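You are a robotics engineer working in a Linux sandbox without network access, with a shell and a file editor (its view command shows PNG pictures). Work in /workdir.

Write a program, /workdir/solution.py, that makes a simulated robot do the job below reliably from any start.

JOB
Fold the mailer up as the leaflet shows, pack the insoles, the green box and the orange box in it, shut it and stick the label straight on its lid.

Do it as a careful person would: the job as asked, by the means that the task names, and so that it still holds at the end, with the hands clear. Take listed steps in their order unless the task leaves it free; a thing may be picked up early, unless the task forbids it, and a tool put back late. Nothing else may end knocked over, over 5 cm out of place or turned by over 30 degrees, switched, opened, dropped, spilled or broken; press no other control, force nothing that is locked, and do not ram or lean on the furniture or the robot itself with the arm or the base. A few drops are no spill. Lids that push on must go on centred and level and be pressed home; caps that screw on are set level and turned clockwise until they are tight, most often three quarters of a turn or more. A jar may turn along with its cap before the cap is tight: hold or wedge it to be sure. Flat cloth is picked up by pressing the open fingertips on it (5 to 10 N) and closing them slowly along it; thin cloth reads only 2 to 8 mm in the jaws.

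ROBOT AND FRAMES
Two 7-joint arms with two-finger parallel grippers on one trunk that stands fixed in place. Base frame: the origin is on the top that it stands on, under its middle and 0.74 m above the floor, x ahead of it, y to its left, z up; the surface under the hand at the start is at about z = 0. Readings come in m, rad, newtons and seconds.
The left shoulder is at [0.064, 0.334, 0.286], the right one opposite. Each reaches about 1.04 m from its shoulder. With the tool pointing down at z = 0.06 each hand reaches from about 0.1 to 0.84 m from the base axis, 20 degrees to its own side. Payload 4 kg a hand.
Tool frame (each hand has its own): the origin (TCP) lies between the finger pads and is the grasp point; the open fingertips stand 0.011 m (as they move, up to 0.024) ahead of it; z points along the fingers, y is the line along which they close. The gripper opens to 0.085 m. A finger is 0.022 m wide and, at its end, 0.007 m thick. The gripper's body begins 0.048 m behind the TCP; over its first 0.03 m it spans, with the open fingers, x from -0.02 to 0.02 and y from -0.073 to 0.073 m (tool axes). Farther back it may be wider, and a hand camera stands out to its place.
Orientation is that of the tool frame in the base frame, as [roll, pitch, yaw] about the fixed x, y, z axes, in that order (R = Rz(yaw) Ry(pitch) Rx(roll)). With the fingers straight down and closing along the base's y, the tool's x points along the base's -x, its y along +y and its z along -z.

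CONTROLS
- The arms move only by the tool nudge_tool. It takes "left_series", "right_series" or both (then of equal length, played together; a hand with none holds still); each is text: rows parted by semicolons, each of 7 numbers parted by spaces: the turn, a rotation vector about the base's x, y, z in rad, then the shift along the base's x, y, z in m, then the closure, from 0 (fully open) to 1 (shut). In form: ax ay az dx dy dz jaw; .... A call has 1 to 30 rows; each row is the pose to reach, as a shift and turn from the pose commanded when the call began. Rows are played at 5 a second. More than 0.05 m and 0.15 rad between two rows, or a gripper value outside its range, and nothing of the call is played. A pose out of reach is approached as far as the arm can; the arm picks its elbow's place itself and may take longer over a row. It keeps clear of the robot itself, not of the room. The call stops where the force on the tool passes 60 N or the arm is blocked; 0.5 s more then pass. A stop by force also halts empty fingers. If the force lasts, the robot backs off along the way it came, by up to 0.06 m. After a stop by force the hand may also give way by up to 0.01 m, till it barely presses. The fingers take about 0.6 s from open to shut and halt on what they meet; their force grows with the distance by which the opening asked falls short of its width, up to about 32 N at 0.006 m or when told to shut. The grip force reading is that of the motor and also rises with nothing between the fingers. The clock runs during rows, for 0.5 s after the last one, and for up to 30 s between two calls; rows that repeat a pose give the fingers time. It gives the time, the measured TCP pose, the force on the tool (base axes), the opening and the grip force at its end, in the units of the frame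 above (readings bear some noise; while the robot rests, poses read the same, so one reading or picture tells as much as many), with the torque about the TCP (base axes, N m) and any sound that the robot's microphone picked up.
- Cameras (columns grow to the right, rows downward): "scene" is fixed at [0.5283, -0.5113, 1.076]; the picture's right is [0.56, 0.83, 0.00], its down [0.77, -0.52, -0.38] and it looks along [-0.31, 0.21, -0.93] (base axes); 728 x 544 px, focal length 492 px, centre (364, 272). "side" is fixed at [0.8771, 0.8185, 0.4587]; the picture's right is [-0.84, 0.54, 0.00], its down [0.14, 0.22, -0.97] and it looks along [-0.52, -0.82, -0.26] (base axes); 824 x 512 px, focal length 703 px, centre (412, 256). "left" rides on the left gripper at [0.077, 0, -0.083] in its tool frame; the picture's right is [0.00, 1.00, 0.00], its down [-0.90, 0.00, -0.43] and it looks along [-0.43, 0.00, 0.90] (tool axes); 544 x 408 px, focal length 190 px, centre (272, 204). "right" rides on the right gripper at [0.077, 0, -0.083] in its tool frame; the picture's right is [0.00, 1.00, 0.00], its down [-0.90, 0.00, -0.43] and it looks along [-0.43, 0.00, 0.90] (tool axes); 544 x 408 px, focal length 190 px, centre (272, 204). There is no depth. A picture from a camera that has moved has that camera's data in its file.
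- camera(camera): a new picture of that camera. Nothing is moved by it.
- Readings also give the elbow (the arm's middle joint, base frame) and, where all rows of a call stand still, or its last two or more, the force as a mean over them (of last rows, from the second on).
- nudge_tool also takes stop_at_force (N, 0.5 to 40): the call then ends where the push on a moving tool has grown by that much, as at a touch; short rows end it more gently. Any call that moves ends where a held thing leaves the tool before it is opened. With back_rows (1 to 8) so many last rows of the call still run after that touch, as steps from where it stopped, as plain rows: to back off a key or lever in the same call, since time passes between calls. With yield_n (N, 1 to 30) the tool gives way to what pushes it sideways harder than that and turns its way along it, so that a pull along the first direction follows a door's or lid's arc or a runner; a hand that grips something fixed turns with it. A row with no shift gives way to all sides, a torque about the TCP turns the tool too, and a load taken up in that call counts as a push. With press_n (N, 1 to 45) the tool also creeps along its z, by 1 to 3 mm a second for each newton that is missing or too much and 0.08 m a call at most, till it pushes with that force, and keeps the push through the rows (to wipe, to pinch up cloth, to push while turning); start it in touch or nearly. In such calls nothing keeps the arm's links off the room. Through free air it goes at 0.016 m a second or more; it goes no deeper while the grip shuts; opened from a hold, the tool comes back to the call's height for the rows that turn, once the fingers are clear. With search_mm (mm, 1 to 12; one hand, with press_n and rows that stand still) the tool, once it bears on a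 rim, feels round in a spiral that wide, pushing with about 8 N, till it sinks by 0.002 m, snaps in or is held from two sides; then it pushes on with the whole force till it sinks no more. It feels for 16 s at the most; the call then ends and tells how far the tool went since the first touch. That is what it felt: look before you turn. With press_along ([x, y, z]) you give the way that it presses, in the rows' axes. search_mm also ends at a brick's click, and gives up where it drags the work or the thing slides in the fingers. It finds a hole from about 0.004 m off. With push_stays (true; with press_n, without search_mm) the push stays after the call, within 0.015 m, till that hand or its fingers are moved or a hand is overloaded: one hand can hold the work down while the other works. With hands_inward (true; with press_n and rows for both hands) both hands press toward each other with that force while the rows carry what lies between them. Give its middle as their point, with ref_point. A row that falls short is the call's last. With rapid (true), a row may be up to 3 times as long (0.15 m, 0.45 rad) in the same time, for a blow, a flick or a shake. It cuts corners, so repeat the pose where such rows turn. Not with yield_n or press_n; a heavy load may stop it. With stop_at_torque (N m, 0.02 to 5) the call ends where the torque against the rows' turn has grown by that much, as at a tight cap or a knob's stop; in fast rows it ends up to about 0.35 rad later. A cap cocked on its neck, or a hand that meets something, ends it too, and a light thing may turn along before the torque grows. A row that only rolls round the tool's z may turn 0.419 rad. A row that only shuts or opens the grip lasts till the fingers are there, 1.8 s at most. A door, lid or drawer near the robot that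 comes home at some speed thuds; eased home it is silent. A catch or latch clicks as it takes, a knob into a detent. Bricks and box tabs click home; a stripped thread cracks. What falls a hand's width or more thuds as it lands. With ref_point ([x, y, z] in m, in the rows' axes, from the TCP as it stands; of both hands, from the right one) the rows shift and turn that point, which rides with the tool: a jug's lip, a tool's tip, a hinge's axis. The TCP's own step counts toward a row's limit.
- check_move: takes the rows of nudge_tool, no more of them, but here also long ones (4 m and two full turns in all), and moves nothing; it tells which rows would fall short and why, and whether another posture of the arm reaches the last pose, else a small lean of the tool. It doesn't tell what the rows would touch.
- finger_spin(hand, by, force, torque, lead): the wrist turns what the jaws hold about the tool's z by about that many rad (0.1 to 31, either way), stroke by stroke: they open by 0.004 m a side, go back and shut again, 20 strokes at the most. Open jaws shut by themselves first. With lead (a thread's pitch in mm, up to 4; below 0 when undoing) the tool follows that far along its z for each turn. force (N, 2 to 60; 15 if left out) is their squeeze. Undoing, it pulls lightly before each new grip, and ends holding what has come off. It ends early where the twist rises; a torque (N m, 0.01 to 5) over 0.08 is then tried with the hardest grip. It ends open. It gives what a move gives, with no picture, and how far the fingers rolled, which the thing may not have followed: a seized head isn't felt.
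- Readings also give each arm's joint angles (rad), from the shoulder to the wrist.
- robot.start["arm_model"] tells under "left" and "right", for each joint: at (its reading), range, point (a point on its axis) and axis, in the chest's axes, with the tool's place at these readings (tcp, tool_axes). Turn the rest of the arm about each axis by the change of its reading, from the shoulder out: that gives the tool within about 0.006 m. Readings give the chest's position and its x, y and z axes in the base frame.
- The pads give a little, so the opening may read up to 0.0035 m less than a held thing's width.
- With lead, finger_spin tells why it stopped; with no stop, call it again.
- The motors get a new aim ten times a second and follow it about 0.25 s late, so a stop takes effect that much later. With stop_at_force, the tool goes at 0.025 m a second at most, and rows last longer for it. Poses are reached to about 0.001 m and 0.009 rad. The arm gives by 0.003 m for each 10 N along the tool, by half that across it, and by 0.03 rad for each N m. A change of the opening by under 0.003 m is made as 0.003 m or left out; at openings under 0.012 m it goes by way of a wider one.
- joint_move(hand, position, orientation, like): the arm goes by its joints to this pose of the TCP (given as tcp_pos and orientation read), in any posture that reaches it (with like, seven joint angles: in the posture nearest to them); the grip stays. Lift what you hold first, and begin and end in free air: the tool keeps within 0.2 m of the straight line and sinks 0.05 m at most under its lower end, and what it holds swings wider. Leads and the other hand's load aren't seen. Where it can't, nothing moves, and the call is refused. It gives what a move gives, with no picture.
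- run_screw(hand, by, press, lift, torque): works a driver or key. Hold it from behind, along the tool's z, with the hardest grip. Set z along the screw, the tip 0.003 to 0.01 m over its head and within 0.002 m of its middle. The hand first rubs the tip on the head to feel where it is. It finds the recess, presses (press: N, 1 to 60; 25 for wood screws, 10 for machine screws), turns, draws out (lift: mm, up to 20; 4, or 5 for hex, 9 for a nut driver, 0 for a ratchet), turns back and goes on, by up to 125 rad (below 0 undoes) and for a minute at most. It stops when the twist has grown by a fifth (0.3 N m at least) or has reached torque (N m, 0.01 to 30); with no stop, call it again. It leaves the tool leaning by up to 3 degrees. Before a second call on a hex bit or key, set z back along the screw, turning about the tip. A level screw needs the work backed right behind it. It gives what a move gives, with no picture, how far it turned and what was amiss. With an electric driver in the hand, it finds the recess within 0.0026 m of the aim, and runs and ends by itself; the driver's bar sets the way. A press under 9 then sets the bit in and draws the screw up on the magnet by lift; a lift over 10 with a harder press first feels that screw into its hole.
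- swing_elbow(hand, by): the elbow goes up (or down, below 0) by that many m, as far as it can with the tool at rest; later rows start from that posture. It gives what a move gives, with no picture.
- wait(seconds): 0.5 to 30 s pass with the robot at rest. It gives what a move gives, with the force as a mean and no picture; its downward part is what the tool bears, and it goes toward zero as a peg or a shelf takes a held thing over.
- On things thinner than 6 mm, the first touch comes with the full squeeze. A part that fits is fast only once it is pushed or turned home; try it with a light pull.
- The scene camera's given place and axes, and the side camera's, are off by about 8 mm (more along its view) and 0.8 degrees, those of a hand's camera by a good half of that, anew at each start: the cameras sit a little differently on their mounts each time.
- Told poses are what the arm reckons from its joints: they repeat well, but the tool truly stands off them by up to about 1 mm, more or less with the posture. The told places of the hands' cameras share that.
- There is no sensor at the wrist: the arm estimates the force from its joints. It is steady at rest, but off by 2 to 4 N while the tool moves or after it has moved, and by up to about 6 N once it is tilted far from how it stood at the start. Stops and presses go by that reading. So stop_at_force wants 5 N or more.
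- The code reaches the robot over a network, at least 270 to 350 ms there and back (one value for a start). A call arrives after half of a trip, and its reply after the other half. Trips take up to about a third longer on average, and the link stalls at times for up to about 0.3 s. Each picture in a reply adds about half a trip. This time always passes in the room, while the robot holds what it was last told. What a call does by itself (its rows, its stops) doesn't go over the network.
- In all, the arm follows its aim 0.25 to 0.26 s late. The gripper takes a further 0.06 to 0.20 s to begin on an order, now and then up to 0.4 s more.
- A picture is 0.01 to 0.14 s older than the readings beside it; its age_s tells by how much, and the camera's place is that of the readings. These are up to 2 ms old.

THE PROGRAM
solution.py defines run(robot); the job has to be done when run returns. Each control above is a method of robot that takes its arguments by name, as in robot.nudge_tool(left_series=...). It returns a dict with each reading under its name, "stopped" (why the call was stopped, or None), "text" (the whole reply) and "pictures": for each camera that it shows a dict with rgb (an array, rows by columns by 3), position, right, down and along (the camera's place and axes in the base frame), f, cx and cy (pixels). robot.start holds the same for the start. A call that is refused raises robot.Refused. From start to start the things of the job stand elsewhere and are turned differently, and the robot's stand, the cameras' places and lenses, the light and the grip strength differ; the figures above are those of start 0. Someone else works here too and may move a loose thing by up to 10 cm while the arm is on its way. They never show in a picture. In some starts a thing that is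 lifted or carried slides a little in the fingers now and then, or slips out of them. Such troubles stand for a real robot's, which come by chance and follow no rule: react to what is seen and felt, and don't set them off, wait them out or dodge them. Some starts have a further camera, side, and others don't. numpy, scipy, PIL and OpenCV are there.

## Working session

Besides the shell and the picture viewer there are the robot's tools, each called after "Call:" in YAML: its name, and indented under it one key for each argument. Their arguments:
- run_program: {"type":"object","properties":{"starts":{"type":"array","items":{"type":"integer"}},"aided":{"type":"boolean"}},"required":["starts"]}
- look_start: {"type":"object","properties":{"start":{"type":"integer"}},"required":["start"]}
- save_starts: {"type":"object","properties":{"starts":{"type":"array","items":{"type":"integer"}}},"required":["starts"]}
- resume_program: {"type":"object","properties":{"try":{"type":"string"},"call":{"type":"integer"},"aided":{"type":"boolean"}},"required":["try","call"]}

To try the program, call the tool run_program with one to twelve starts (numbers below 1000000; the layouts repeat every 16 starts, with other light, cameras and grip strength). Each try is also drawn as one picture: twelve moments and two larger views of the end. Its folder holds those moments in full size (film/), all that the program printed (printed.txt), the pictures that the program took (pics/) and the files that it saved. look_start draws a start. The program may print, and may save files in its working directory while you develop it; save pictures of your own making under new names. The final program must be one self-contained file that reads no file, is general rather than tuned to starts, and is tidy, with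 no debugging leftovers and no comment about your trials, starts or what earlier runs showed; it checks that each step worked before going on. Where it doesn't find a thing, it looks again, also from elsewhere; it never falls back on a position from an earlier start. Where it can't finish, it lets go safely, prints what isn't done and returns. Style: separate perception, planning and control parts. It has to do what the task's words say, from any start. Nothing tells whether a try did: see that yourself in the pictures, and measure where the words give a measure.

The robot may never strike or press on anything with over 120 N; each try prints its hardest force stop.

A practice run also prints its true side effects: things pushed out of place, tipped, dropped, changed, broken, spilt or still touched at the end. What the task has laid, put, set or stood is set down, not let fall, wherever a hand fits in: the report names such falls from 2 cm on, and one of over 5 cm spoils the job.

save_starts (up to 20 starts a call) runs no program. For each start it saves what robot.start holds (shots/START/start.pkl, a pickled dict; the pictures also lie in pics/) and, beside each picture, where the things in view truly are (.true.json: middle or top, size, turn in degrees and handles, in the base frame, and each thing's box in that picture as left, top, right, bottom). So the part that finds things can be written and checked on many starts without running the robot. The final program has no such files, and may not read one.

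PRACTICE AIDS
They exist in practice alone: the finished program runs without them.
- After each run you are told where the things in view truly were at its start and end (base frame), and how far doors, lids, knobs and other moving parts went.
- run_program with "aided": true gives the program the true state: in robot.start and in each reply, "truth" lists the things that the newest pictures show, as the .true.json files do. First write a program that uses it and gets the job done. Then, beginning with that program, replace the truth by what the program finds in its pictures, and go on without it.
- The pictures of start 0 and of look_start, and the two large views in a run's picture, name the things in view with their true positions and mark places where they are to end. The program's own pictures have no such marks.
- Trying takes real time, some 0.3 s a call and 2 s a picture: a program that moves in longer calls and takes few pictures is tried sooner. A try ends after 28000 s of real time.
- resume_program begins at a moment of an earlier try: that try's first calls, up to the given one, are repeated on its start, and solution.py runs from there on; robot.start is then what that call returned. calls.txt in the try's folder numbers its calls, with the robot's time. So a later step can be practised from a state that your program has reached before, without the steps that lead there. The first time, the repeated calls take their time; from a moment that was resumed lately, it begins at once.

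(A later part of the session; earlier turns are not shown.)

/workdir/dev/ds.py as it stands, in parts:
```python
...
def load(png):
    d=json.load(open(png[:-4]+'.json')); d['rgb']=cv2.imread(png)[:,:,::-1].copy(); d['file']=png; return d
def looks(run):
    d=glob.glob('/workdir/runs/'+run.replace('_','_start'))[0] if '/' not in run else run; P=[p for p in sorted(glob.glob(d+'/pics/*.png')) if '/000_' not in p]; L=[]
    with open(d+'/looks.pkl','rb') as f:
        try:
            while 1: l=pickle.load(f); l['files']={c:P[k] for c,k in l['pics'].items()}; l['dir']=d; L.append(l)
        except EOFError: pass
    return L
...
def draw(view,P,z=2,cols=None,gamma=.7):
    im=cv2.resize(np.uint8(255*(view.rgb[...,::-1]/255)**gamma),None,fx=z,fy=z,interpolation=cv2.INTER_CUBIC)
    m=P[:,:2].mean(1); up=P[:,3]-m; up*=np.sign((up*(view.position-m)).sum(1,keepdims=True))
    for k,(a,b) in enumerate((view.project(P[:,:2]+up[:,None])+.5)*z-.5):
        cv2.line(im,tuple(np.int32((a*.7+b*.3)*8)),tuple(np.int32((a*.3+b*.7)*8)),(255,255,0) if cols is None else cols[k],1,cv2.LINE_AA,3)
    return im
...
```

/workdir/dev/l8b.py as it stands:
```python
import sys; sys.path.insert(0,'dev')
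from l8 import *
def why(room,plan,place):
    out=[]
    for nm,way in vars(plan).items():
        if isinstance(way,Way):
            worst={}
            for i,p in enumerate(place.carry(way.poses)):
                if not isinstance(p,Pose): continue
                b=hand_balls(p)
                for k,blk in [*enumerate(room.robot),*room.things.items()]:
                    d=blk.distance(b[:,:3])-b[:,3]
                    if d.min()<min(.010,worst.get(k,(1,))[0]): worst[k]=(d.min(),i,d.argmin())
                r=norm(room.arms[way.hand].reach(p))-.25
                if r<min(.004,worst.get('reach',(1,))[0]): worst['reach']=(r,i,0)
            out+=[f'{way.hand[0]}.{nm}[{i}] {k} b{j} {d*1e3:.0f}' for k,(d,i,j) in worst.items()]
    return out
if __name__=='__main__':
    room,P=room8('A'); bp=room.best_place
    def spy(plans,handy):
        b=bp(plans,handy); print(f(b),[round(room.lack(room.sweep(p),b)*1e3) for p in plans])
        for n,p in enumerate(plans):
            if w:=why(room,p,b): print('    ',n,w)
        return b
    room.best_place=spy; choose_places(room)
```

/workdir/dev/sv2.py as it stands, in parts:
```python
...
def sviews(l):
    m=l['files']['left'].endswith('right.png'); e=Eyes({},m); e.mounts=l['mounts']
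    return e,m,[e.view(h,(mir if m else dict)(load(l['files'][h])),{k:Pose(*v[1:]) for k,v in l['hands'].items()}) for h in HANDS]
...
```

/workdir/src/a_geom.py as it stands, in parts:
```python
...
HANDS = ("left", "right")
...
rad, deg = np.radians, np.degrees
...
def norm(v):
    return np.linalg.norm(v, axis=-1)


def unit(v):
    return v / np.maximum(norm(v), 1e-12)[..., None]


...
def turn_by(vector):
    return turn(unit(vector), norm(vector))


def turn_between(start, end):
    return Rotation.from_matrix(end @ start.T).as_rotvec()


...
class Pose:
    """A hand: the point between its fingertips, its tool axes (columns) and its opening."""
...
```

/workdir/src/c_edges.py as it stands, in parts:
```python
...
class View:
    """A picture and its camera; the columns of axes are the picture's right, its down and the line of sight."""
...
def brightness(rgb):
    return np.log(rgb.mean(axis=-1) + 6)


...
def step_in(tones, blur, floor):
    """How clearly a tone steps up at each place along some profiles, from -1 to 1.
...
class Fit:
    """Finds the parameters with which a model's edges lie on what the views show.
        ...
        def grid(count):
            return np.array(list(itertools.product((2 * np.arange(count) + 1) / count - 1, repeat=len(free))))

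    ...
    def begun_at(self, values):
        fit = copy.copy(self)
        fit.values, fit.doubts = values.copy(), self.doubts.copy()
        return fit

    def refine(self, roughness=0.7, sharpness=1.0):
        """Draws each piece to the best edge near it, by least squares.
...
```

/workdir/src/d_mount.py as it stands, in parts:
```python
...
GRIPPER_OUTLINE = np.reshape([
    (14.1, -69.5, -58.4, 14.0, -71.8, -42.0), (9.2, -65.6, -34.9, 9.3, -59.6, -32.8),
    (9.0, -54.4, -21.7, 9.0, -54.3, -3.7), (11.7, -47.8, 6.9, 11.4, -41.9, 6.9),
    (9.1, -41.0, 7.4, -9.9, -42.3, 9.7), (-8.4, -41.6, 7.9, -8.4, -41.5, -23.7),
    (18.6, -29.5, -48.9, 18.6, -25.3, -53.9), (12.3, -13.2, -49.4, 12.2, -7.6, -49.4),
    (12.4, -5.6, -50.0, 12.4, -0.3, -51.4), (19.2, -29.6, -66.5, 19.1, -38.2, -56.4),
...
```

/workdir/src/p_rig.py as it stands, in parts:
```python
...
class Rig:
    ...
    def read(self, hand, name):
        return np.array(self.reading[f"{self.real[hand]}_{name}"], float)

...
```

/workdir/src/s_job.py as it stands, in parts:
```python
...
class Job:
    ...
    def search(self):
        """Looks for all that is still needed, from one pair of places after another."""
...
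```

```bash
cd /workdir && head -c 29000 src/s_job.py
```

```text
# ======================================================================================================
# Control: the job
# ======================================================================================================

TRIES = 5

# How the lid may stand if it has not shut: sprung back, with its flap outside the front wall, or still open.
LID_MISHAPS = [{"lid": lid, "tuck": tuck} for lid, tuck in ((76, 100), (50, 64), (55, 20), (15, 82))]


def both(name, angle):
    return {(name, side): angle for side in (1, -1)}


def side_folds(side, *angles):
    return {(name, side): angle for name, angle in zip(("outer", "top", "inner"), angles)}


class Job:
    """Each step begins with the hands free, skips what is done already, and raises Trouble where a check fails."""

    def __init__(self, robot):
        self.set_up(Rig(robot, robot.start, mirrored=False))

    def set_up(self, rig):
        self.rig = rig
        self.room = Room(rig.arms)
        self.eyes = Eyes(rig.pictures_in(rig.robot.start), rig.mirrored)
        self.mailer = self.label = None
        self.folds = {}
        self.goods = {}
        self.packed = []
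        self.peeled = False
        self.places = {}

    # ---- looking

    def views(self, *hands):
        poses = {hand: self.rig.pose(hand) for hand in HANDS}
        return [self.eyes.view(hand, self.rig.picture(hand), poses) for hand in hands or HANDS]

    def locate(self, *hands):
        self.check({}, hands, otherwise=())

    def check(self, meant, hands=HANDS, otherwise=({},), within=12):
        """Finds the mailer anew, and checks the angles of what has just been folded."""
        place, angles = self.eyes.find_mailer(self.views(*hands), self.mailer, self.folds, [meant, *otherwise])
        if place is None:
            raise Trouble("the mailer is not where it was")
        moved, self.mailer = place.distance(self.mailer), place
        amiss = [name for name in meant if abs(angles[name] - meant[name]) > within]
        self.folds.update(angles if amiss else meant)
        if amiss:
            raise Trouble("; ".join(f"the fold {name} is at {angles[name]:.0f} degrees" for name in amiss))
        if moved > 0.025:
            raise Trouble("the mailer has moved")

    def follow(self, hand):
        """Keeps track of the mailer while the other hand carries something to it."""
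        with contextlib.suppress(Trouble):
            self.locate(hand)

    def lacks(self, name, angle):
        return self.folds.get(name, 0) < angle

    def survey(self):
        """Finds the things and plans where to work. The plans want the goods on the right of the label."""
        first = not self.mailer
        self.search()
        if first and self.goods[GOODS[0]].place.origin[1] > self.label.origin[1]:
            self.set_up(Rig(self.rig.robot, self.rig.reading, mirrored=True))
            self.search()
        self.places = choose_places(self.room, self.peel_plan().held)

    def search(self):
        """Looks for all that is still needed, from one pair of places after another."""
        for stations in survey_stations(self.rig.aim):
            for hand, pose in stations.items():
                self.rig.repose(hand, pose)
                self.rig.move(hand, [pose])
                self.eyes.calibrate(hand, self.rig.picture(hand), self.rig.pose(hand))
            missing = self.look_around(self.views())
            if not missing:
                return
        raise Trouble("not found: " + ", ".join(missing))

    def look_around(self, views):
        """Notes where the things are, and returns the names of those that the views do not show."""
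        if self.folds:
            mailer, _ = self.eyes.find_mailer(views, self.mailer, self.folds, [{}])
        elif mailer := self.eyes.find_blank(views):
            self.room.bench_front = np.inf if mailer.faces_robot() else find_bench_front(views, mailer)
            if mailer.faces_robot() and (leaflet := self.eyes.find_leaflet(views, mailer)):
                self.room.things["leaflet"] = Easel(leaflet)
        label = self.label if self.peeled else self.eyes.find_label(views)
        self.goods = {goods: self.eyes.find_goods(views, goods) for goods in GOODS if goods not in self.packed}
        missing = [goods.name for goods, seen in self.goods.items() if not seen]
        missing += [name for name, place in (("mailer", mailer), ("label", label)) if not place]
        if not missing:
            self.mailer, self.label = mailer, label
            self.room.things["feeder"] = feeder_block(label)
            for goods, seen in self.goods.items():
                self.room.things.setdefault(goods.name, board_block(goods, seen.place))
        return missing

    # ---- moves in the mailer's frame

    def travel(self, *ways, place=None):
        self.rig.travel(**{way.hand: (place or self.mailer).carry(way.poses) for way in ways})

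    def stroke(self, *ways, place=None):
        for way in ways:
            self.rig.move(way.hand, (place or self.mailer).carry(way.poses))

    def repose(self, way, swivel=0, place=None, over=0):
        self.rig.repose(way.hand, (place or self.mailer).carry(way.poses)[0].shifted(over * Z), swivel)

    def rise(self, height, *hands):
        goals = {hand: [self.rig.aim[hand].at_height(height)] for hand in hands if self.rig.aim[hand].tip[2] < height}
        self.rig.travel(**goals)

    def aside(self, side, place):
        return self.room.best_plan(plans_aside(side), place).waits

    def step_aside(self, side):
        way = self.aside(side, self.mailer)
        self.travel(way)
        if self.rig.twisted(way.hand):
            self.repose(way)

    def hold(self, way, force, slant=-0.5):
        """Presses with a fingertip; the arm's own give makes the force."""
        pose = self.mailer.carry(way.poses)[0]
        touch = pose.shifted((abs(pose.axes[2, 0]) * PAD[0] + 0.001) * Z)
        press, sink = slant * pose.axes[:, 2] * [1, 1, 0] - Z, force / 3300
        self.rig.move(way.hand, [0.2, touch.shifted(0.012 * Z), 0.04, touch, touch.shifted(sink * press)])
        felt = self.rig.force(way.hand)[2]
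        if felt < force - 4:
            self.rig.move(way.hand, [touch.shifted(sink * min(force / max(felt, 1), 2) * press)], 0.04)
        if self.rig.force(way.hand)[2] < force / 2:
            raise Trouble("the finger found nothing to press on")

    def unhold(self, way):
        aim = self.rig.aim[way.hand]
        self.rig.move(way.hand, [aim.shifted(0.025 * Z + 0.011 * aim.axes[:, 2] * [1, 1, 0])], 0.06)
        self.rig.settle(way.hand)

    def crease(self, plan, seconds):
        """Bends a panel and keeps it so while the crease sets."""
        self.stroke(plan.bend)
        self.rig.wait(seconds)
        self.stroke(plan.relax)

    def pinch(self, way, thickness):
        self.stroke(way)
        if abs(self.rig.read(way.hand, "width") - thickness) > 0.6 * thickness:
            raise Trouble("the fingers missed the card")

    def slide(self, hand, route, lift=0):
        """Slides the mailer, which a hand holds, from place to place."""
        grip = self.mailer.own_pose(self.rig.aim[hand])
        poses = [place.carry([grip.shifted(lift * Z)])[0] for place in route]
        self.rig.move(hand, poses + route[-1].carry([grip]))
        self.mailer = route[-1]
        if self.rig.read(hand, "width") < 0.4 * CARD:
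            raise Trouble("the mailer slipped from the fingers")

    def carry(self, hand, stage, lift=0):
        if self.places[stage].distance(self.mailer) > 0.008:
            self.slide(hand, [self.mailer, self.places[stage]], lift)

    # ---- the walls

    def lift_edge(self, plan):
        for _ in range(TRIES):
            self.travel(plan.worker_comes, plan.holder_comes)
            self.locate()
            self.hold(plan.hold, 32)
            self.locate(plan.lift.hand)
            self.stroke(plan.lift)
            pushed = self.rig.force(plan.lift.hand)
            self.stroke(plan.leave)
            if (pushed - self.rig.force(plan.lift.hand)) @ self.mailer.axes @ plan.radial > 3.5:
                return
            self.unhold(plan.hold)
        raise Trouble("the card's edge did not come up")

    def fold_front(self):
        plan = self.room.best_plan(plans_front(self.mailer), self.mailer)
        if self.mailer.faces_robot():
            self.repose(plan.worker_comes, over=0.15)
        if self.lacks("front", 15):
            self.lift_edge(plan)
            self.folds["front"] = 23
        else:
            self.travel(plan.worker_comes, plan.holder_comes)
            self.hold(plan.hold, 32)
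        self.crease(plan, 6)
        self.unhold(plan.hold)
        self.folds.update(both("front ear", -11))
        self.rise(0.1, *HANDS)
        self.check({"front": 84})

    def bring(self, stage):
        """Slides the mailer by its front wall to its place for a stage, unless it lies there."""
        if self.places[stage].distance(self.mailer) > 0.011:
            plan = plan_drag(-X)
            self.rise(0.1, *HANDS)
            self.travel(self.aside(-1, self.places[stage]), place=self.places[stage])
            self.travel(plan.comes)
            self.locate()
            self.pinch(plan.grip, CARD)
            self.carry(plan.grip.hand, stage)
            self.stroke(plan.release)
            self.locate()

    def turn_round(self, goal):
        """Slides a mailer that faces far away from a goal round to it; the wrist needs two grips for half a turn."""
        for camera, least, parts in ((X, 115, 2), (-X, 55, 1)):
            if abs(wrap(goal.yaw - self.mailer.yaw)) > rad(least):
                plan = plan_drag(camera)
                self.rise(0.18, *HANDS)
                self.repose(self.aside(-1, goal), place=goal, over=0.05)
                self.repose(plan.comes, plan.swivel, over=0.07)
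                self.travel(plan.comes)
                self.locate()
                route = self.room.best_route(plan, self.mailer, goal)
                self.pinch(plan.grip, CARD)
                self.slide("left", route[:len(route) // parts])
                self.stroke(plan.release)
                self.locate()

    def fold_back(self):
        self.turn_round(self.places["back"])
        self.bring("back")
        lift, plan = plan_tuck_lift(), plan_back()
        self.repose(lift.ready, lift.swivel)
        if self.lacks("tuck", 15):
            self.lift_edge(lift)
            self.folds["tuck"] = 23
            self.unhold(lift.hold)
        self.travel(plan.holder_comes, plan.worker_comes)
        self.check({"tuck": 23}, otherwise=())
        self.hold(plan.hold, 34)
        self.crease(plan, 6)
        self.unhold(plan.hold)
        self.folds.update({"front": 80, "lid": 3, **both("back ear", -15)})
        self.rise(0.09, "right")
        self.step_aside(1)
        self.check({"back": 86})

    def fold_side(self, side):
        if self.lacks(("inner", side), 15):
            self.bring(("lift", side))
            lift = plan_side_lift(side)
            self.lift_edge(lift)
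            self.folds["inner", side] = 23
            self.unhold(lift.hold)
        clamp, roll = plan_clamp(side), plan_roll(side)
        self.clamp(clamp, roll.looks)
        self.present(side, ("roll", side))
        if self.lacks(("outer", side), 80):
            if not self.lacks(("outer", side), 35):
                self.stroke(roll.unroll)
                self.folds.update(side_folds(side, 20, 15, 35))
            self.fold_ears(side, roll)
            self.roll_wall(side, roll)
        if side < 0:
            lid = plan_open_lid()
            self.travel(lid.comes)
            self.crease(lid, 1)
        self.step_aside(side)
        self.carry(clamp.grip.hand, ("lift", -1) if side > 0 else "pack", 0.004)
        self.stroke(clamp.release)
        self.step_aside(-side)
        self.check({} if side > 0 else {"lid": -24}, otherwise=())

    def clamp(self, plan, other_way):
        self.rise(0.1, *HANDS)
        for side, hand in HAND_AT.items():
            if self.rig.read(hand, "joint angles")[5] < 0:
                self.step_aside(side)
        self.travel(plan.comes, other_way)
        for hand in HANDS:
            self.rig.raise_elbow(hand)
        self.locate()
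        self.pinch(plan.grip, CARD)
        self.folds["front"] = 90

    def present(self, side, stage):
        """Slides the clamped mailer to its place for a stage, and looks at the side that is to be worked on."""
        if self.places[stage].distance(self.mailer) > 0.05:
            self.step_aside(side)
        self.carry(HAND_AT[-side], stage, 0.004)
        self.travel(plan_roll(side).looks)
        self.locate(HAND_AT[side])

    def fold_ears(self, side, roll):
        for name, end, seconds in (("back ear", 1, 7), ("front ear", -1, 3)):
            if self.lacks((name, side), 85):
                ear, elsewhere = plan_ear(side, end), (name, side) in self.places
                if elsewhere:
                    self.present(side, (name, side))
                self.travel(ear.comes)
                self.crease(ear, seconds)
                self.folds[name, side] = 84
                if elsewhere:
                    self.travel(roll.looks)
                    self.present(side, ("roll", side))
        self.travel(roll.looks)
        self.check({("back ear", side): 92, ("front ear", side): 92}, [HAND_AT[side]])
        if side > 0:
            self.travel(roll.goes_behind)
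            self.stroke(roll.right_back)

    def roll_wall(self, side, roll):
        hand, clicks = HAND_AT[side], self.rig.clicks
        sprung = [side_folds(side, 51, 50, 45), side_folds(side, 51, 32, 68)]
        self.travel(roll.comes)
        self.folds.update(sprung[0])
        self.stroke(roll.raise_wall, roll.curl, roll.pinch)
        if self.rig.read(hand, "width") < 0.0115:
            self.stroke(roll.rock_in)
        if self.rig.clicks == clicks:
            self.stroke(roll.rock_out, roll.rock_in)
        self.stroke(roll.release)
        self.travel(roll.looks)
        self.check({**side_folds(side, 90, 86, 93), "back": 89}, [hand], sprung, within=20)

    # ---- the goods

    def lies_in_mailer(self, goods):
        return self.eyes.lies_in_mailer(self.views("right"), goods, CARD + GOODS_HEIGHT * len(self.packed), self.mailer)

    def pack(self, goods):
        self.step_aside(1)
        self.set_down(goods, self.pick_up(goods))
        if not self.lies_in_mailer(goods):
            self.stroke(sweep_rim(self.mailer.own_pose(self.rig.aim["right"]).axes))
            if not self.lies_in_mailer(goods):
                raise Trouble("it does not lie in the mailer")
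        self.packed.append(goods)

    def transfer(self, goods):
        neighbours = [goods_block(other, self.goods[other]) for other in GOODS[GOODS.index(goods) + 1:]]
        return plan_transfer(self.rig.arms["right"], goods, self.goods[goods], self.mailer,
                             [mailer_block(self.mailer), *neighbours])

    def come_over(self, goods):
        """Brings the open hand down over one of the goods, following it if it is moved."""
        rig, near = self.rig, False
        for _ in range(2 * TRIES):
            was, take = self.goods[goods], self.transfer(goods).take
            over = ajar(take).shifted(0.025 * Z) if near else take.opened(FULL_GAP).at_height(0.09)
            height = max(0.09, rig.aim["right"].tip[2])
            rig.travel(right=[rig.aim["right"].at_height(height), over.at_height(0.09), over])
            seen = self.eyes.find_goods(self.views("right"), goods, was.top - GOODS_HEIGHT, was.place)
            if seen:
                self.goods[goods] = seen
            elif not near:
                break
            moved = seen.place.distance(was.place, np.pi) if seen else np.inf
            if near and moved < 0.008:
                return
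            near = moved < 0.02
        raise Trouble("it is not where it was")

    def pick_up(self, goods):
        """Returns the pose, in the mailer's frame, in which the held thing would stand on its floor."""
        rig = self.rig
        rig.travel(right=[Pose(self.mailer.to_base(mm(-200, -30, 120)), rig.aim["right"].axes, FULL_GAP)])
        self.come_over(goods)
        plan = self.transfer(goods)
        take = plan.take
        rig.travel(right=[ajar(take).shifted(0.024 * Z)])
        rig.lower("right", ajar(take))
        if rig.aim["right"].tip[2] > take.tip[2] + 0.005:
            raise Trouble("there was no room for the fingers")
        rig.move("right", [take.opened(take.gap + 0.003), take.squeezing()], 0.06)
        width = self.held_width()
        if plan.by_an_end:
            rig.move("right", [rig.aim["right"].shifted(0.035 * plan.away)], 0.04)
            raise Trouble("it first had to be drawn clear of its neighbour")
        rig.move("right", [take.opened(width).squeezing().at_height(0.1)], 0.12)
        self.held_width()
        return plan.put

    def held_width(self):
        width = float(self.rig.read("right", "width"))
        if width < 0.012:
            raise Trouble("it is not between the fingers")
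        return width

    def set_down(self, goods, grip):
        rig, put = self.rig, grip.opened(self.held_width()).squeezing()
        self.travel(Way("right", [put.at_height(0.1).shifted(mm(-200, -15, 0))]))
        self.held_width()
        self.follow("left")
        self.travel(Way("right", [put.at_height(0.1)]))
        self.stroke(Way("right", [put.at_height(0.085)]))
        low = self.mailer.carry([put.shifted((0.035 if self.packed else 0.029) * Z)])[0]
        rig.lower("right", low)
        loose = Pose.from_tcp(rig.aim["right"].tcp, low.axes, grip.gap + goods.play)
        clear = loose.shifted(0.02 * Z).opened(min(loose.gap + 0.008, FULL_GAP))
        rig.move("right", [loose, loose, loose, 0.04, clear, 0.2, clear.at_height(0.11)])

    # ---- the lid

    def fold_flaps(self, side):
        """Folds a wing in, and before the first wing the tuck flap."""
        wall, wing = plan_wall_grip(-side), plan_wing(side)
        self.step_aside(side)
        self.travel(wall.comes)
        self.locate()
        self.pinch(wall.grip, 0.010)
        self.carry(wall.grip.hand, ("wing", side))
        if self.lacks("tuck", 65):
            self.fold_tuck()
        self.travel(wing.comes)
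        self.check({"lid": -10, "tuck": 82})
        self.crease(wing, 3)
        self.step_aside(side)
        self.check({("wing", side): 91, "lid": -13})
        self.carry(wall.grip.hand, ("wing", 1) if side < 0 else "shut")
        self.stroke(wall.release)

    def fold_tuck(self):
        plan = plan_tuck(self.folds["lid"], self.folds["tuck"])
        self.travel(plan.comes)
        self.rig.raise_elbow("right")
        self.locate()
        self.pinch(plan.grip, CARD)
        self.crease(plan, 4)
        self.stroke(plan.release)
        self.folds["wing", -1] = -10

    def shut(self):
        plan = plan_shut(self.folds["lid"], self.folds["tuck"])
        if self.lacks("lid", 85):
            self.close_lid(plan)
        self.travel(plan.looks)
        self.check({"lid": 89}, ["right"], LID_MISHAPS, within=7)

    def close_lid(self, plan):
        self.travel(plan.holder_comes, plan.worker_comes)
        self.repose(plan.ready, 0.3)
        self.locate()
        self.hold(plan.hold, 25, slant=0.5)
        self.locate()
        if self.lacks("lid", 62) or self.lacks("tuck", 80):
            self.stroke(plan.catch, plan.guide)
            if self.rig.read("left", "width") > 0.045:
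                self.rig.let_go()
                return
        else:
            self.stroke(plan.descend)
        self.crease(plan, 8)
        self.rig.move("right", [self.rig.aim["right"].shifted(0.03 * Z)], 0.04)

    # ---- the label

    def peel_plan(self):
        return self.room.best_plan(plans_peel(self.label), self.label, but=["feeder"])

    def peel_label(self):
        plan = self.peel_plan()
        self.rig.travel(left=[self.rig.aim["left"].at_height(0.2).shifted(0.1 * Y)])
        self.repose(plan.ready, place=self.label)
        label = self.eyes.find_label(self.views("left"), self.label)
        if not label:
            raise Trouble("the label is not where it was")
        self.label = label
        if label.faces_robot():
            self.repose(plan.comes, place=label, over=0.05)
        self.travel(plan.comes, place=label)
        label = self.eyes.find_label(self.views("left"), label)
        if not label or label.distance(self.label, np.pi) > 0.007:
            raise Trouble("the label has moved")
        self.stroke(plan.grip, plan.peel, place=self.label)
        return plan.held

    def stick_label(self):
        grip = self.peel_label()
        plan = plan_stick(grip)
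        self.travel(plan.other_looks)
        self.follow("right")
        if self.label.faces_robot():
            self.rise(0.25, "left")
            self.repose(plan.comes, over=0.1)
        self.travel(plan.comes, plan.other_looks)
        grip = self.eyes.find_held_label(self.views("right"), self.rig.pose("left"), grip)
        if not grip:
            raise Trouble("the label is not between the fingers")
        self.peeled, plan = True, plan_stick(grip)
        self.stroke(plan.lay, plan.pin, plan.release, plan.dab)
        self.travel(plan.inspect)
        label = self.eyes.find_stuck_label(self.views("right"), self.mailer)
        if not label or norm(label.origin - self.mailer.origin) > 0.015:
            print("The label does not lie on the middle of the lid.")
        elif abs(wrap(label.yaw - self.mailer.yaw, np.pi)) > rad(5):
            print("The label does not lie straight.")

    # ---- the whole

    def steps(self):
        return [("fold the front wall up", self.fold_front),
                ("fold the back wall up", self.fold_back),
                *[(f"fold the {which} side in", partial(self.fold_side, side)) for which, side in (("first", 1), ("second", -1))],
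                *[(f"pack the {goods.name}", partial(self.pack, goods)) for goods in GOODS],
                *[(f"fold the {which} wing in", partial(self.fold_flaps, side)) for which, side in (("first", -1), ("second", 1))],
                ("shut the lid", self.shut),
                ("stick the label on", self.stick_label),
                ("make sure that the lid stays shut", self.shut)]

    def attempt(self, name, step):
        """Tries a step; after a failure the hands let go, and all is looked at anew."""
        for count in range(TRIES):
            try:
                if count or not self.mailer:
                    self.survey()
                step()
                return True
            except (Trouble, self.rig.robot.Refused) as trouble:
                print(f"While trying to {name}: {trouble}")
                self.rig.let_go()
        return False


def run(robot):
    job = Job(robot)
    steps = job.steps()
    while steps and job.attempt(*steps[0]):
        steps.pop(0)
    print("Not done: " + "; ".join(name for name, _ in steps) if steps else "All steps are done.")
```

```bash
cd /workdir && cat dev/sv2.py dev/ds.py dev/rt.py; ls dev; ls runs | tail -30; ls runs/077_start104 runs/077_start104/pics; cat runs/077_start104/printed.txt | head -30
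```

```text
import sys,json; sys.path.insert(0,'dev')
from ds import *
G=code(); globals().update(G)
def mir(p):
    c={n:vec(1,-1,1)*p[n] for n in('position','right','down','along')}; return {**p,**c,'right':-c['right'],'rgb':p['rgb'][:,::-1].copy(),'cx':544-p['cx']}
def sviews(l):
    m=l['files']['left'].endswith('right.png'); e=Eyes({},m); e.mounts=l['mounts']
    return e,m,[e.view(h,(mir if m else dict)(load(l['files'][h])),{k:Pose(*v[1:]) for k,v in l['hands'].items()}) for h in HANDS]
def report(l):
    e,m,V=sviews(l); F=[]; o=Fit.refine; ms=Map.matches; S=[]
    def rf(s,*a,**k): o(s,*a,**k); F.append(s)
    def mm_(s,*a): r=list(ms(s,*a)); S.append(r); return r
    Fit.refine=rf; Map.matches=mm_; out=[]
    for nm,fn in [('mailer',lambda:e.find_blank(V)),('label',lambda:e.find_label(V))]+[(g.name,lambda g=g:e.find_goods(V,g)) for g in GOODS]:
        F.clear(); S.clear(); r=fn(); t=l['truth'].get(nm); f=max(F,key=lambda f:f.score,default=None)
        T=vec(*t['centre'][:2])*[1,-1 if m else 1] if t else vec(9,9)
        good=[s for p,s in S[0] if norm(p.origin[:2]-T)<.02]; bad=[s for p,s in S[0] if norm(p.origin[:2]-T)>.06]
        out.append((nm[:3],max(good,default=0),max(bad,default=0),f.support if f else 0,norm(f.values[:2]-T)*1e3 if f else -1,bool(r)))
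    Fit.refine=o; Map.matches=ms; return m,out
if __name__=='__main__':
  for r in sys.argv[1:]:
    for l in looks(r):
        if l['kind']=='label' and len(l['files'])==2:
            m,out=report(l); print(r,l['n'],'M'*m,' | '.join('%s %.2f/%.2f s%.2f e%.0f %s'%(*o[:5],'' if o[5] else 'NO') for o in out))
"""dataset of looks"""
import pickle,glob,json,cv2,numpy as np,os
def code(parts='a-j'):
    G={}; exec(compile(''.join(open(f).read() for f in sorted(glob.glob(f'/workdir/src/[{parts}]_*.py'))),'SRC','exec'),G); return G
def load(png):
    d=json.load(open(png[:-4]+'.json')); d['rgb']=cv2.imread(png)[:,:,::-1].copy(); d['file']=png; return d
def looks(run):
    d=glob.glob('/workdir/runs/'+run.replace('_','_start'))[0] if '/' not in run else run; P=[p for p in sorted(glob.glob(d+'/pics/*.png')) if '/000_' not in p]; L=[]
    with open(d+'/looks.pkl','rb') as f:
        try:
            while 1: l=pickle.load(f); l['files']={c:P[k] for c,k in l['pics'].items()}; l['dir']=d; L.append(l)
        except EOFError: pass
    return L
RUNS=[d for d in sorted(glob.glob('/workdir/runs/05[568]_*')) if os.path.exists(d+'/looks.pkl')]
if __name__=='__main__':
    import sys; from mont import mont
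    L=looks(sys.argv[1]); F=[]
    for a in sys.argv[4:]:
        k=int(a.rstrip('lrs')); F+=[f for c,f in L[k]['files'].items() if a[-1].isdigit() or c[0]==a[-1]]
    mont(F,cols=int(sys.argv[2]),w=int(sys.argv[3]))
TN={'front':'front wall','back':'back wall','lid':'lid','tuck':'tuck flap'}
for s,a in((1,'right '),(-1,'left ')): TN.update({('front ear',s):a+'front ear',('back ear',s):a+'back ear',('wing',s):a+'lid wing',('outer',s):a+'outer wall',('top',s):a+'wall top',('inner',s):a+'inner wall'})
def tvals(G,l): return np.array([*l['place'][1:],*[l['truth'].get('mailer '+TN[n],{}).get('now',0) for n in list(G['PANELS'])[1:]]])
_a=np.arcsin(.43); NOM=(np.array([.077,0,-.083]),np.array([[0,1,0],[-np.cos(_a),0,-.43],[-.43,0,np.cos(_a)]]).T)
def mkview(G,l,h,m=np.zeros(6)):
    P={k:G['Pose'](*v[1:]) for k,v in l['hands'].items()}; t=P[h]
    balls=np.vstack([G['hand_balls'](p)[:9 if k==h else 99] for k,p in P.items()])
    v=G['View'](load(l['files'][h]),t.tcp+t.axes@(NOM[0]+m[:3]),t.axes@G['turn_by'](m[3:])@NOM[1],balls); v.tool=t; return v
def draw(view,P,z=2,cols=None,gamma=.7):
    im=cv2.resize(np.uint8(255*(view.rgb[...,::-1]/255)**gamma),None,fx=z,fy=z,interpolation=cv2.INTER_CUBIC)
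    m=P[:,:2].mean(1); up=P[:,3]-m; up*=np.sign((up*(view.position-m)).sum(1,keepdims=True))
    for k,(a,b) in enumerate((view.project(P[:,:2]+up[:,None])+.5)*z-.5):
        cv2.line(im,tuple(np.int32((a*.7+b*.3)*8)),tuple(np.int32((a*.3+b*.7)*8)),(255,255,0) if cols is None else cols[k],1,cv2.LINE_AA,3)
    return im
def grid(ims,c,out='/workdir/v/a.png'):
    ims=list(ims)+[ims[0]*0]*(-len(ims)%c); cv2.imwrite(out,np.vstack([np.hstack(ims[k:k+c]) for k in range(0,len(ims),c)]))
AB={'front':'F','back':'B','lid':'L','tuck':'K'}
for s,a in((1,'+'),(-1,'-')): AB.update({(n,s):b+a for n,b in(('front ear','Ef'),('back ear','Eb'),('wing','W'),('outer','O'),('top','T'),('inner','I'))})
def key(l): f=l.get('folds',{}); return f"{len(f):02d}{'c' if f.get('front')==90 else ''} {l['tag']} "+''.join(c[0] for c in l['files'])
def rview(G,l,h):
    e=G['Eyes'].__new__(G['Eyes']); e.mounts=l['mounts']; return e.view(h,load(l['files'][h]),{k:G['Pose'](*v[1:]) for k,v in l['hands'].items()})
def look_at(run,n): return [l for l in looks(run) if l['n']<n][-1]
import sys; sys.path.insert(0,'dev')
from l8b import *
room,P=room8('A'); del room.things['wall']; room.things['leaflet']=Easel(Place(.386,-.174,rad(-80)))
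C=panel_corners({'front':85}); allp=np.vstack([np.linspace(c,np.roll(c,1,0),30,endpoint=False).reshape(-1,3) for c in C.values()])
G=Place(.28,-.16,rad(87))
for cam,M,parts in((X,Place(.103,-.165,rad(-105)),2),(-X,Place(.087,-.176,rad(176)),1)):
    t=time.time(); p=plan_drag(cam); R=room.best_route(p,M,G); R=R[:len(R)//parts]; out=[]
    for a,b in itertools.pairwise(R):
        d=min((blk.distance(Place(*(a.origin+u*(b.origin-a.origin))[:2],a.yaw+u*wrap(b.yaw-a.yaw)).to_base(allp)).min(),k) for u in(.25,.5,.75,1) for k,blk in room.things.items())
        out.append(f(b).replace(' ','')+(':%s%.0f'%(d[1][0],d[0]*1e3) if d[0]<.009 else ''))
    print('%.0fs'%(time.time()-t),' '.join(out))
b.py
b.sh
bl.py
cal.py
cl.py
drop.py
ds.py
e1.py
e2.py
e3.py
e4.py
e5.py
ed.py
grip.py
kin.py
l8.py
l8b.py
l8c.py
l8d.py
lay.py
lf.py
lg.py
lib0.py
lib1.py
lib2.py
mock.py
model.py
mont.py
mounts.pkl
mounts2.pkl
mounts3.pkl
o1.py
o10.py
o11.py
o2.py
o3.py
o4.py
o5.py
o6.py
o7.py
o8.py
o9.py
ov.py
ov2.py
pf.py
pics.py
pl.py
pl2.py
q.py
real.py
res.py
rl.py
rt.py
stub.py
sv.py
sv2.py
t.py
t1.py
t2.py
tm.py
tt.py
vis.py
x0.py
x1.py
x2.py
x3.py
x4.py
x5.py
065_start100001
066_start100001
067_start100001
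068_start8
069_start110000
069_start210002
069_start310007
069_start410010
069_start510012
069_start610015
070_start610015
070_start620015
070_start630001
071_start610015
072_start610015
072_start630001
072_start640001
072_start650009
072_start660003
073_start650009
074_start720001
074_start730003
074_start740005
074_start750011
074_start760009
074_start770015
075_start88
076_start88
077_start104
077_start780008
runs/077_start104:
calls.txt
film
film.png
log.jsonl
looks.pkl
pics
printed.txt
solution.py
states.pkl

runs/077_start104/pics:
000_left.json
000_left.png
000_right.json
000_right.png
000_scene.json
000_scene.png
000_side.json
000_side.png
004_left.json
004_left.png
008_right.json
008_right.png
009_left.json
009_left.png
010_right.json
010_right.png
014_left.json
014_left.png
018_right.json
018_right.png
019_left.json
019_left.png
020_right.json
020_right.png
024_right.json
024_right.png
028_left.json
028_left.png
029_left.json
029_left.png
030_right.json
030_right.png
041_right.json
041_right.png
045_left.json
045_left.png
046_left.json
046_left.png
047_right.json
047_right.png
051_right.json
051_right.png
055_left.json
055_left.png
056_left.json
056_left.png
057_right.json
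057_right.png
061_left.json
061_left.png
065_right.json
065_right.png
066_left.json
066_left.png
067_right.json
067_right.png
While trying to fold the front wall up: not found: insoles
While trying to fold the front wall up: not found: mailer
GAVE UP
[60] t119 M(103,165,-75) 
minsup 0.00 maxerr 
```

```bash
cd /workdir && cat > dev/mt.py <<'E'
import sys; sys.path.insert(0,'dev')
from sv2 import *
ims=[]
for l in looks(sys.argv[1]):
    if l['kind']=='label' and len(l['files'])==2:
        e,m,V=sviews(l)
        print(l['n'],m,[(h,np.round((l['mounts'][h][0]-NOM[0])*1e3,1),np.round(deg(turn_between(NOM[1],l['mounts'][h][1])),2)) for h in HANDS])
        for h,v in zip(HANDS,V):
            p=Pose(*l['hands'][h][1:]); ends=np.concatenate([GRIPPER_OUTLINE,GRIPPER_OUTLINE[:,::-1]*[1,-1,1]])@p.axes.T+p.tcp
            P=np.array([(a,b,(a+b)/2,(a+b)/2) for a,b in ends]); ims.append(draw(v,P,2,gamma=.5)[330:])
grid(ims[:4],2)
E
python3 dev/mt.py 077_104; python3 dev/sv2.py 077_104 077_780008 076_88
```

```text
6 False [('left', array([-0.7, -3. ,  4.1]), array([ 0.16, -0.27, -0.27])), ('right', array([-3.2, -5.1,  3.9]), array([-1.76,  0.1 ,  0.52]))]
14 False [('left', array([-0.7, -3. ,  4.1]), array([ 0.14, -0.31, -0.3 ])), ('right', array([-3.3, -1.8,  5.2]), array([-0.24,  0.04,  1.35]))]
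22 False [('left', array([-0.6, -3.1,  4.2]), array([ 0.12, -0.37, -0.33])), ('right', array([-3.1, -1.8,  5.4]), array([-0.29, -0.1 ,  1.31]))]
36 False [('left', array([-0.5, -3.2,  4.2]), array([ 0.11, -0.41, -0.36])), ('right', array([-3.5, -5. ,  7.4]), array([ 0.15,  0.16, -0.69]))]
44 False [('left', array([-0.6, -3.2,  4.2]), array([ 0.1 , -0.4 , -0.37])), ('right', array([-3.6, -4.8,  7.4]), array([ 0.21,  0.21, -0.61]))]
52 False [('left', array([-0.6, -3.1,  4.2]), array([ 0.11, -0.37, -0.34])), ('right', array([-2.8, -1.9,  5.7]), array([-0.26, -0.38,  1.26]))]
077_104 6  mai 0.34/0.16 s0.33 e1 NO | lab 0.61/0.40 s0.34 e14  | ins 0.59/0.00 s0.43 e1  | gre 0.65/0.00 s0.37 e4  | ora 0.68/0.00 s0.41 e4 
077_104 14  mai 0.41/0.18 s0.38 e1 NO | lab 0.65/0.43 s0.45 e17  | ins 0.50/0.00 s0.33 e3  | gre 0.64/0.00 s0.44 e9  | ora 0.69/0.00 s0.40 e3 
077_104 22  mai 0.28/0.14 s0.38 e2  | lab 0.59/0.34 s0.40 e2  | ins 0.00/0.27 s0.00 e-1 NO | gre 0.63/0.00 s0.63 e1  | ora 0.71/0.00 s0.57 e12 
077_104 36  mai 0.30/0.16 s0.43 e2  | lab 0.65/0.36 s0.68 e2  | ins 0.00/0.27 s0.00 e-1 NO | gre 0.60/0.00 s0.64 e2  | ora 0.71/0.00 s0.58 e12 
077_104 44  mai 0.29/0.16 s0.42 e2  | lab 0.59/0.00 s0.67 e2  | ins 0.00/0.30 s0.00 e-1 NO | gre 0.00/0.00 s0.27 e12 NO | ora 0.69/0.00 s0.54 e13 
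077_104 52  mai 0.39/0.17 s0.36 e1 NO | lab 0.61/0.42 s0.41 e13  | ins 0.57/0.00 s0.39 e1  | gre 0.69/0.00 s0.47 e6  | ora 0.74/0.00 s0.43 e5 
077_780008 6  mai 0.42/0.20 s0.47 e0  | lab 0.68/0.00 s0.65 e1  | ins 0.71/0.00 s0.53 e1  | gre 0.79/0.00 s0.68 e3  | ora 0.76/0.00 s0.64 e4 
077_780008 14 M mai 0.42/0.20 s0.46 e1  | lab 0.67/0.00 s0.65 e1  | ins 0.70/0.00 s0.51 e1  | gre 0.80/0.00 s0.69 e3  | ora 0.75/0.00 s0.64 e4 
077_780008 67 M mai 0.37/0.19 s0.35 e2 NO | lab 0.68/0.00 s0.64 e1  | ins 0.72/0.00 s0.50 e1  | gre 0.78/0.00 s0.68 e3  | ora 0.74/0.00 s0.62 e4 
076_88 6  mai 0.34/0.17 s0.40 e2  | lab 0.67/0.37 s0.61 e0  | ins 0.68/0.00 s0.48 e3  | gre 0.78/0.00 s0.66 e0  | ora 0.78/0.00 s0.63 e1 
076_88 14 M mai 0.36/0.19 s0.41 e1  | lab 0.66/0.36 s0.62 e1  | ins 0.68/0.00 s0.47 e4  | gre 0.77/0.00 s0.63 e1  | ora 0.78/0.00 s0.62 e1 
076_88 299 M mai 0.00/0.18 s0.13 e344 NO | lab 0.66/0.36 s0.61 e0  | ins 0.00/0.34 s0.00 e-1 NO | gre 0.00/0.00 s0.00 e-1 NO | ora 0.00/0.35 s0.00 e-1 NO
```

View /workdir/v/a.png

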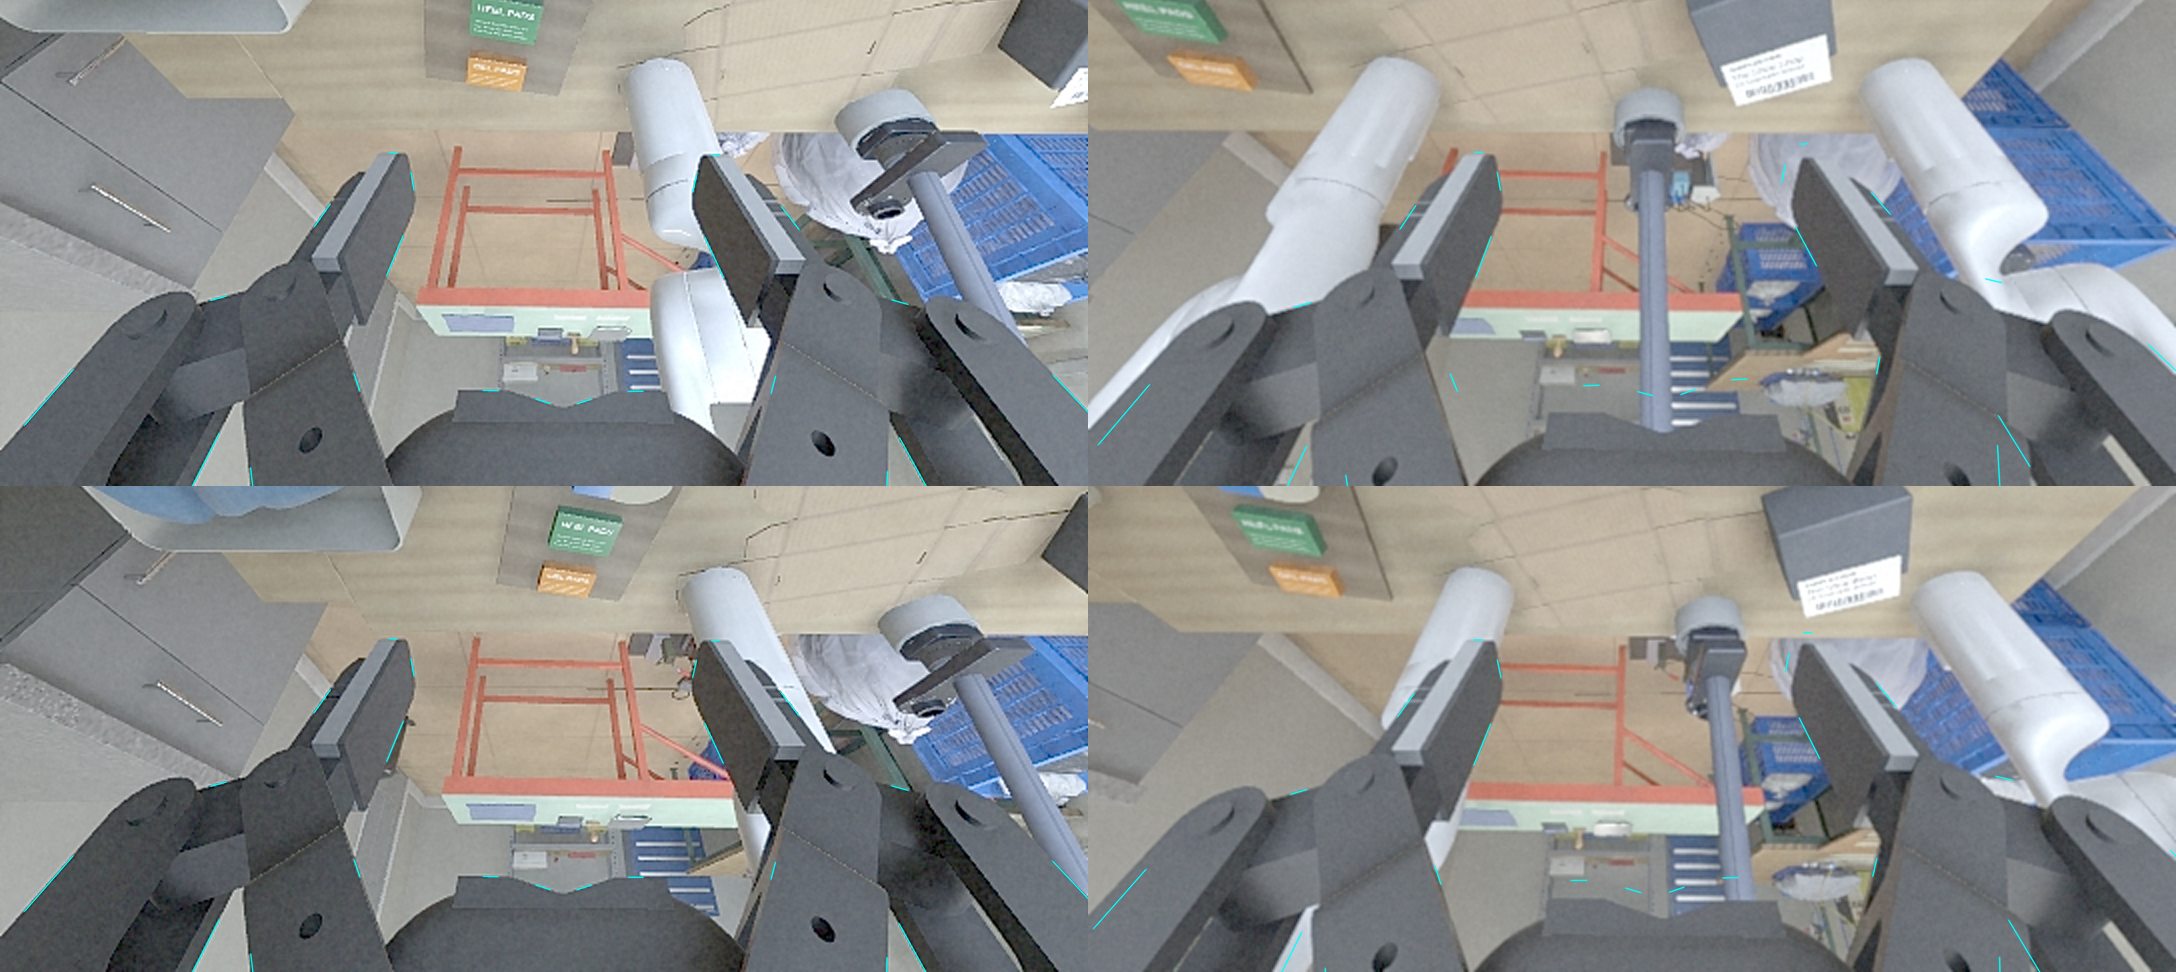

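```bash
cd /workdir && cat > dev/mt2.py <<'E'
import sys,time; sys.path.insert(0,'dev')
from sv2 import *
def mfit(pictures,span=2.5,cells=3,steps=17,reach=45,top=1):
    position,axes=NOM
    ends = np.concatenate([GRIPPER_OUTLINE, GRIPPER_OUTLINE[:, ::-1] * [1, -1, 1]])
    pieces = np.array([(a, b, (a + b) / 2 + 0.001 * unit(np.cross(b - a, a - position)), (a + b) / 2) for a, b in ends])
    rough = Fit([View(picture, position, axes) for picture in pictures],
              lambda values: (pieces - position - values[:3]) @ turn_by(values[3:]) + position,
              lambda colours, _: step_in(brightness(colours), 1.0, 0.25), np.zeros(6), [0.0065] * 3 + [0.005] * 3)
    fits=[rough.begun_at(v) for v in rough.search([0,1,2],cells,steps,reach,span)[:top]]
    for f in fits: f.v0=f.values.copy(); f.refine(roughness=0, sharpness=0.3)
    return fits
if __name__=='__main__':
    P=[load('runs/077_start104/pics/'+n+'_right.png') for n in('000','008')]
    for kw in (dict(top=6),dict(span=3.5,cells=5,top=6)):
        t=time.time()
        for f in mfit(P,**kw): print(np.round(f.v0[:3]*1e3,1),np.round(f.values[:3]*1e3,1),np.round(deg(f.values[3:]),2),'%.1f %.2f'%(f.score,f.support))
        print(time.time()-t)
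E
python3 dev/mt2.py; ls shots | wc -l
```

```text
[-3.8 -3.8  4.5] [-3.2 -5.2  3.9] [-1.79  0.08  0.5 ] 1.0 0.38
[-3.2 -3.8  7.6] [-3.8 -4.3  7.3] [ 0.36  0.4  -0.43] 22.0 0.74
[-5.7 -4.5  8.3] [-3.8 -4.3  7.3] [ 0.36  0.4  -0.43] 22.0 0.74
[ -0.6 -11.5  -4.5] [ -1.8 -10.9  -4.5] [-0.46  0.54  0.81] 3.7 0.19
[13.4 -8.3  1.9] [12.5 -7.4  1.8] [ 0.69  0.05 -0.15] 5.1 0.24
[  7.6 -12.1  -5.7] [  3.2 -12.3  -4.5] [-0.5   0.83 -0.43] 2.6 0.20
0.19246530532836914
[-3.2 -4.3  7.5] [-3.8 -4.3  7.3] [ 0.36  0.4  -0.43] 22.0 0.74
[-4.8 -4.3  8. ] [-3.8 -4.3  7.3] [ 0.37  0.4  -0.43] 22.0 0.74
[-3.7 -4.3  4.3] [-3.2 -5.   3.9] [-1.74  0.12  0.54] 1.5 0.38
[-4.8 -4.8  8. ] [-3.8 -4.3  7.3] [ 0.37  0.4  -0.43] 22.0 0.74
[-2.1 -4.8  7.5] [-3.8 -4.3  7.3] [ 0.37  0.4  -0.43] 22.0 0.74
[ 2.7 -9.1 -1.1] [ 2.  -8.7 -1.8] [ 0.35  0.67 -0.02] 9.4 0.32
0.7139523029327393
16
```

```bash
cd /workdir && cat > dev/mt3.py <<'E'
import sys,time; sys.path.insert(0,'dev')
from mt2 import *
seen=set(); A=[]
for d in sorted(glob.glob('runs/0*'))[::-1]:
    s=d.split('start')[1]
    if s in seen or not os.path.exists(d+'/pics/000_left.png'): continue
    seen.add(s)
    for h in HANDS:
        P=[load(d+f'/pics/000_{h}.png')]
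        a=mfit(P)[0]; F=sorted(mfit(P,span=3,cells=5,top=8),key=lambda f:-f.score); b=F[0]
        o=[f for f in F if norm(f.values[:3]-b.values[:3])>.001]
        A.append((b.support,s,h,np.round(b.values[:3]*1e3,1),round(b.score,1),8-len(o),round(o[0].score,1) if o else None,round(norm(a.values[:3]-b.values[:3])*1e3,1)))
A.sort(key=lambda a:a[0]); print(len(A))
for k,a in enumerate(A):
    if k<8 or a[-1]>.8 or a[5]<2: print('%.2f'%a[0],*a[1:])
print(np.std([a[3] for a in A],0),np.abs([a[3] for a in A]).max(0))
E
python3 dev/mt3.py
```

```text
146
0.43 74 left [ 1.8 -2.6  1.2] 5.0 1 3.8 0.1
0.47 740005 left [-1.5  0.1  0.7] 4.8 2 4.8 0.1
0.50 90 left [ 3.7 -0.9 -0.4] 7.3 2 3.7 0.0
0.52 630001 left [ 1.  -3.4  3.7] 8.4 4 4.1 0.1
0.53 25 left [2.8 2.2 1. ] 9.0 2 6.2 1.7
0.53 79 left [-3.2  2.1  2.3] 7.0 3 4.4 0.0
0.54 16 left [-3.   1.2  5.7] 6.8 1 6.1 0.0
0.57 700011 left [-0.8 -1.2  6.8] 6.8 2 5.2 0.0
0.60 210002 left [ 2.3 -0.6  7.1] 8.7 1 4.1 0.0
0.60 92 left [-5.6  1.3  5.5] 7.8 1 5.1 0.0
0.62 47 left [-1.8  1.3  1.3] 9.6 2 9.2 1.3
0.63 14 left [-5.2  1.6  8.2] 9.2 1 4.3 0.0
0.64 31 left [ 1.2 -1.5 -5.8] 13.0 1 9.1 0.0
0.71 5 left [4.2 5.4 2.5] 11.8 7 3.2 1.0
0.71 770015 left [-1.2  2.9 -0.6] 12.9 2 11.8 1.3
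0.77 59 right [ 1.3 -2.4  3. ] 12.7 1 5.9 0.0
0.81 65 right [ 0.1 -0.1  9.3] 13.4 1 4.9 0.0
[3.24624478 2.93023625 4.69528501] [10.5  9.4 11.8]
```

```bash
cd /workdir && cat > dev/mt3.py <<'E'
import sys,time; sys.path.insert(0,'dev')
from mt2 import *
def mfit2(P):
    F=mfit(P,span=3,cells=5,top=12)
    for f in F: f.refine(roughness=0,sharpness=.3)
    return F
seen=set(); A=[]
for d in sorted(glob.glob('runs/0[67]*'))[::-1]:
    s=d.split('start')[1]
    if s in seen or not glob.glob(d+'/pics/004_*.png') or 'joint_move' not in open(d+'/calls.txt').read()[:200]: continue
    seen.add(s)
    for h in HANDS:
        P=[load(f) for f in sorted(glob.glob(d+f'/pics/*_{h}.png'))[:2]]
        a=mfit(P)[0]; t=time.time(); F=sorted(mfit2(P),key=lambda f:-f.score); b=F[0]; t=time.time()-t
        o=[f for f in F if norm(f.values[:3]-b.values[:3])>.001]
        A.append((b.support,s,h,np.round(b.values[:3]*1e3,1),round(b.score,1),12-len(o),round(o[0].score,1) if o else None,round(norm(a.values[:3]-b.values[:3])*1e3,1)))
A.sort(key=lambda a:a[0]); print(len(A),t)
for k,a in enumerate(A):
    if k<8 or a[-1]>.4 or a[5]<3: print('%.2f'%a[0],*a[1:])
E
python3 dev/mt3.py
```

```text
70 0.7670679092407227
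0.66 700011 left [-0.6 -1.6  6.7] 19.7 3 7.4 0.0
0.67 740005 left [-2.3  1.1  0.5] 18.9 2 11.2 0.0
0.68 90 left [ 4.3 -1.  -0.4] 22.8 3 8.3 0.0
0.70 630001 left [ 1.2 -3.1  3.6] 23.7 8 8.8 0.0
0.71 640001 left [ 1.2 -2.4 -3.4] 31.4 7 15.2 0.0
0.74 104 right [-3.8 -4.3  7.3] 22.0 4 9.5 3.5
0.74 660003 left [-3.6 -1.9  5.8] 23.1 3 8.8 0.0
0.75 210002 right [ 7.6  1.9 -8.3] 34.5 9 8.3 0.1
0.76 92 left [-5.9  1.3  5.3] 22.2 2 10.1 0.0
0.77 210002 left [ 2.5 -0.7  7. ] 23.3 2 10.7 0.0
0.78 760009 left [-3.5  6.5  7.6] 25.4 2 10.8 0.0
0.82 730003 right [-5.7  0.3  8.1] 27.2 2 11.0 0.0
0.84 720001 left [-3.9 -1.3  6.5] 27.1 2 10.3 0.0
0.89 300004 right [2.2 0.8 6.6] 28.5 2 9.7 0.0
0.91 760009 right [-3.1 -1.7  7.8] 29.2 2 9.8 0.0
```

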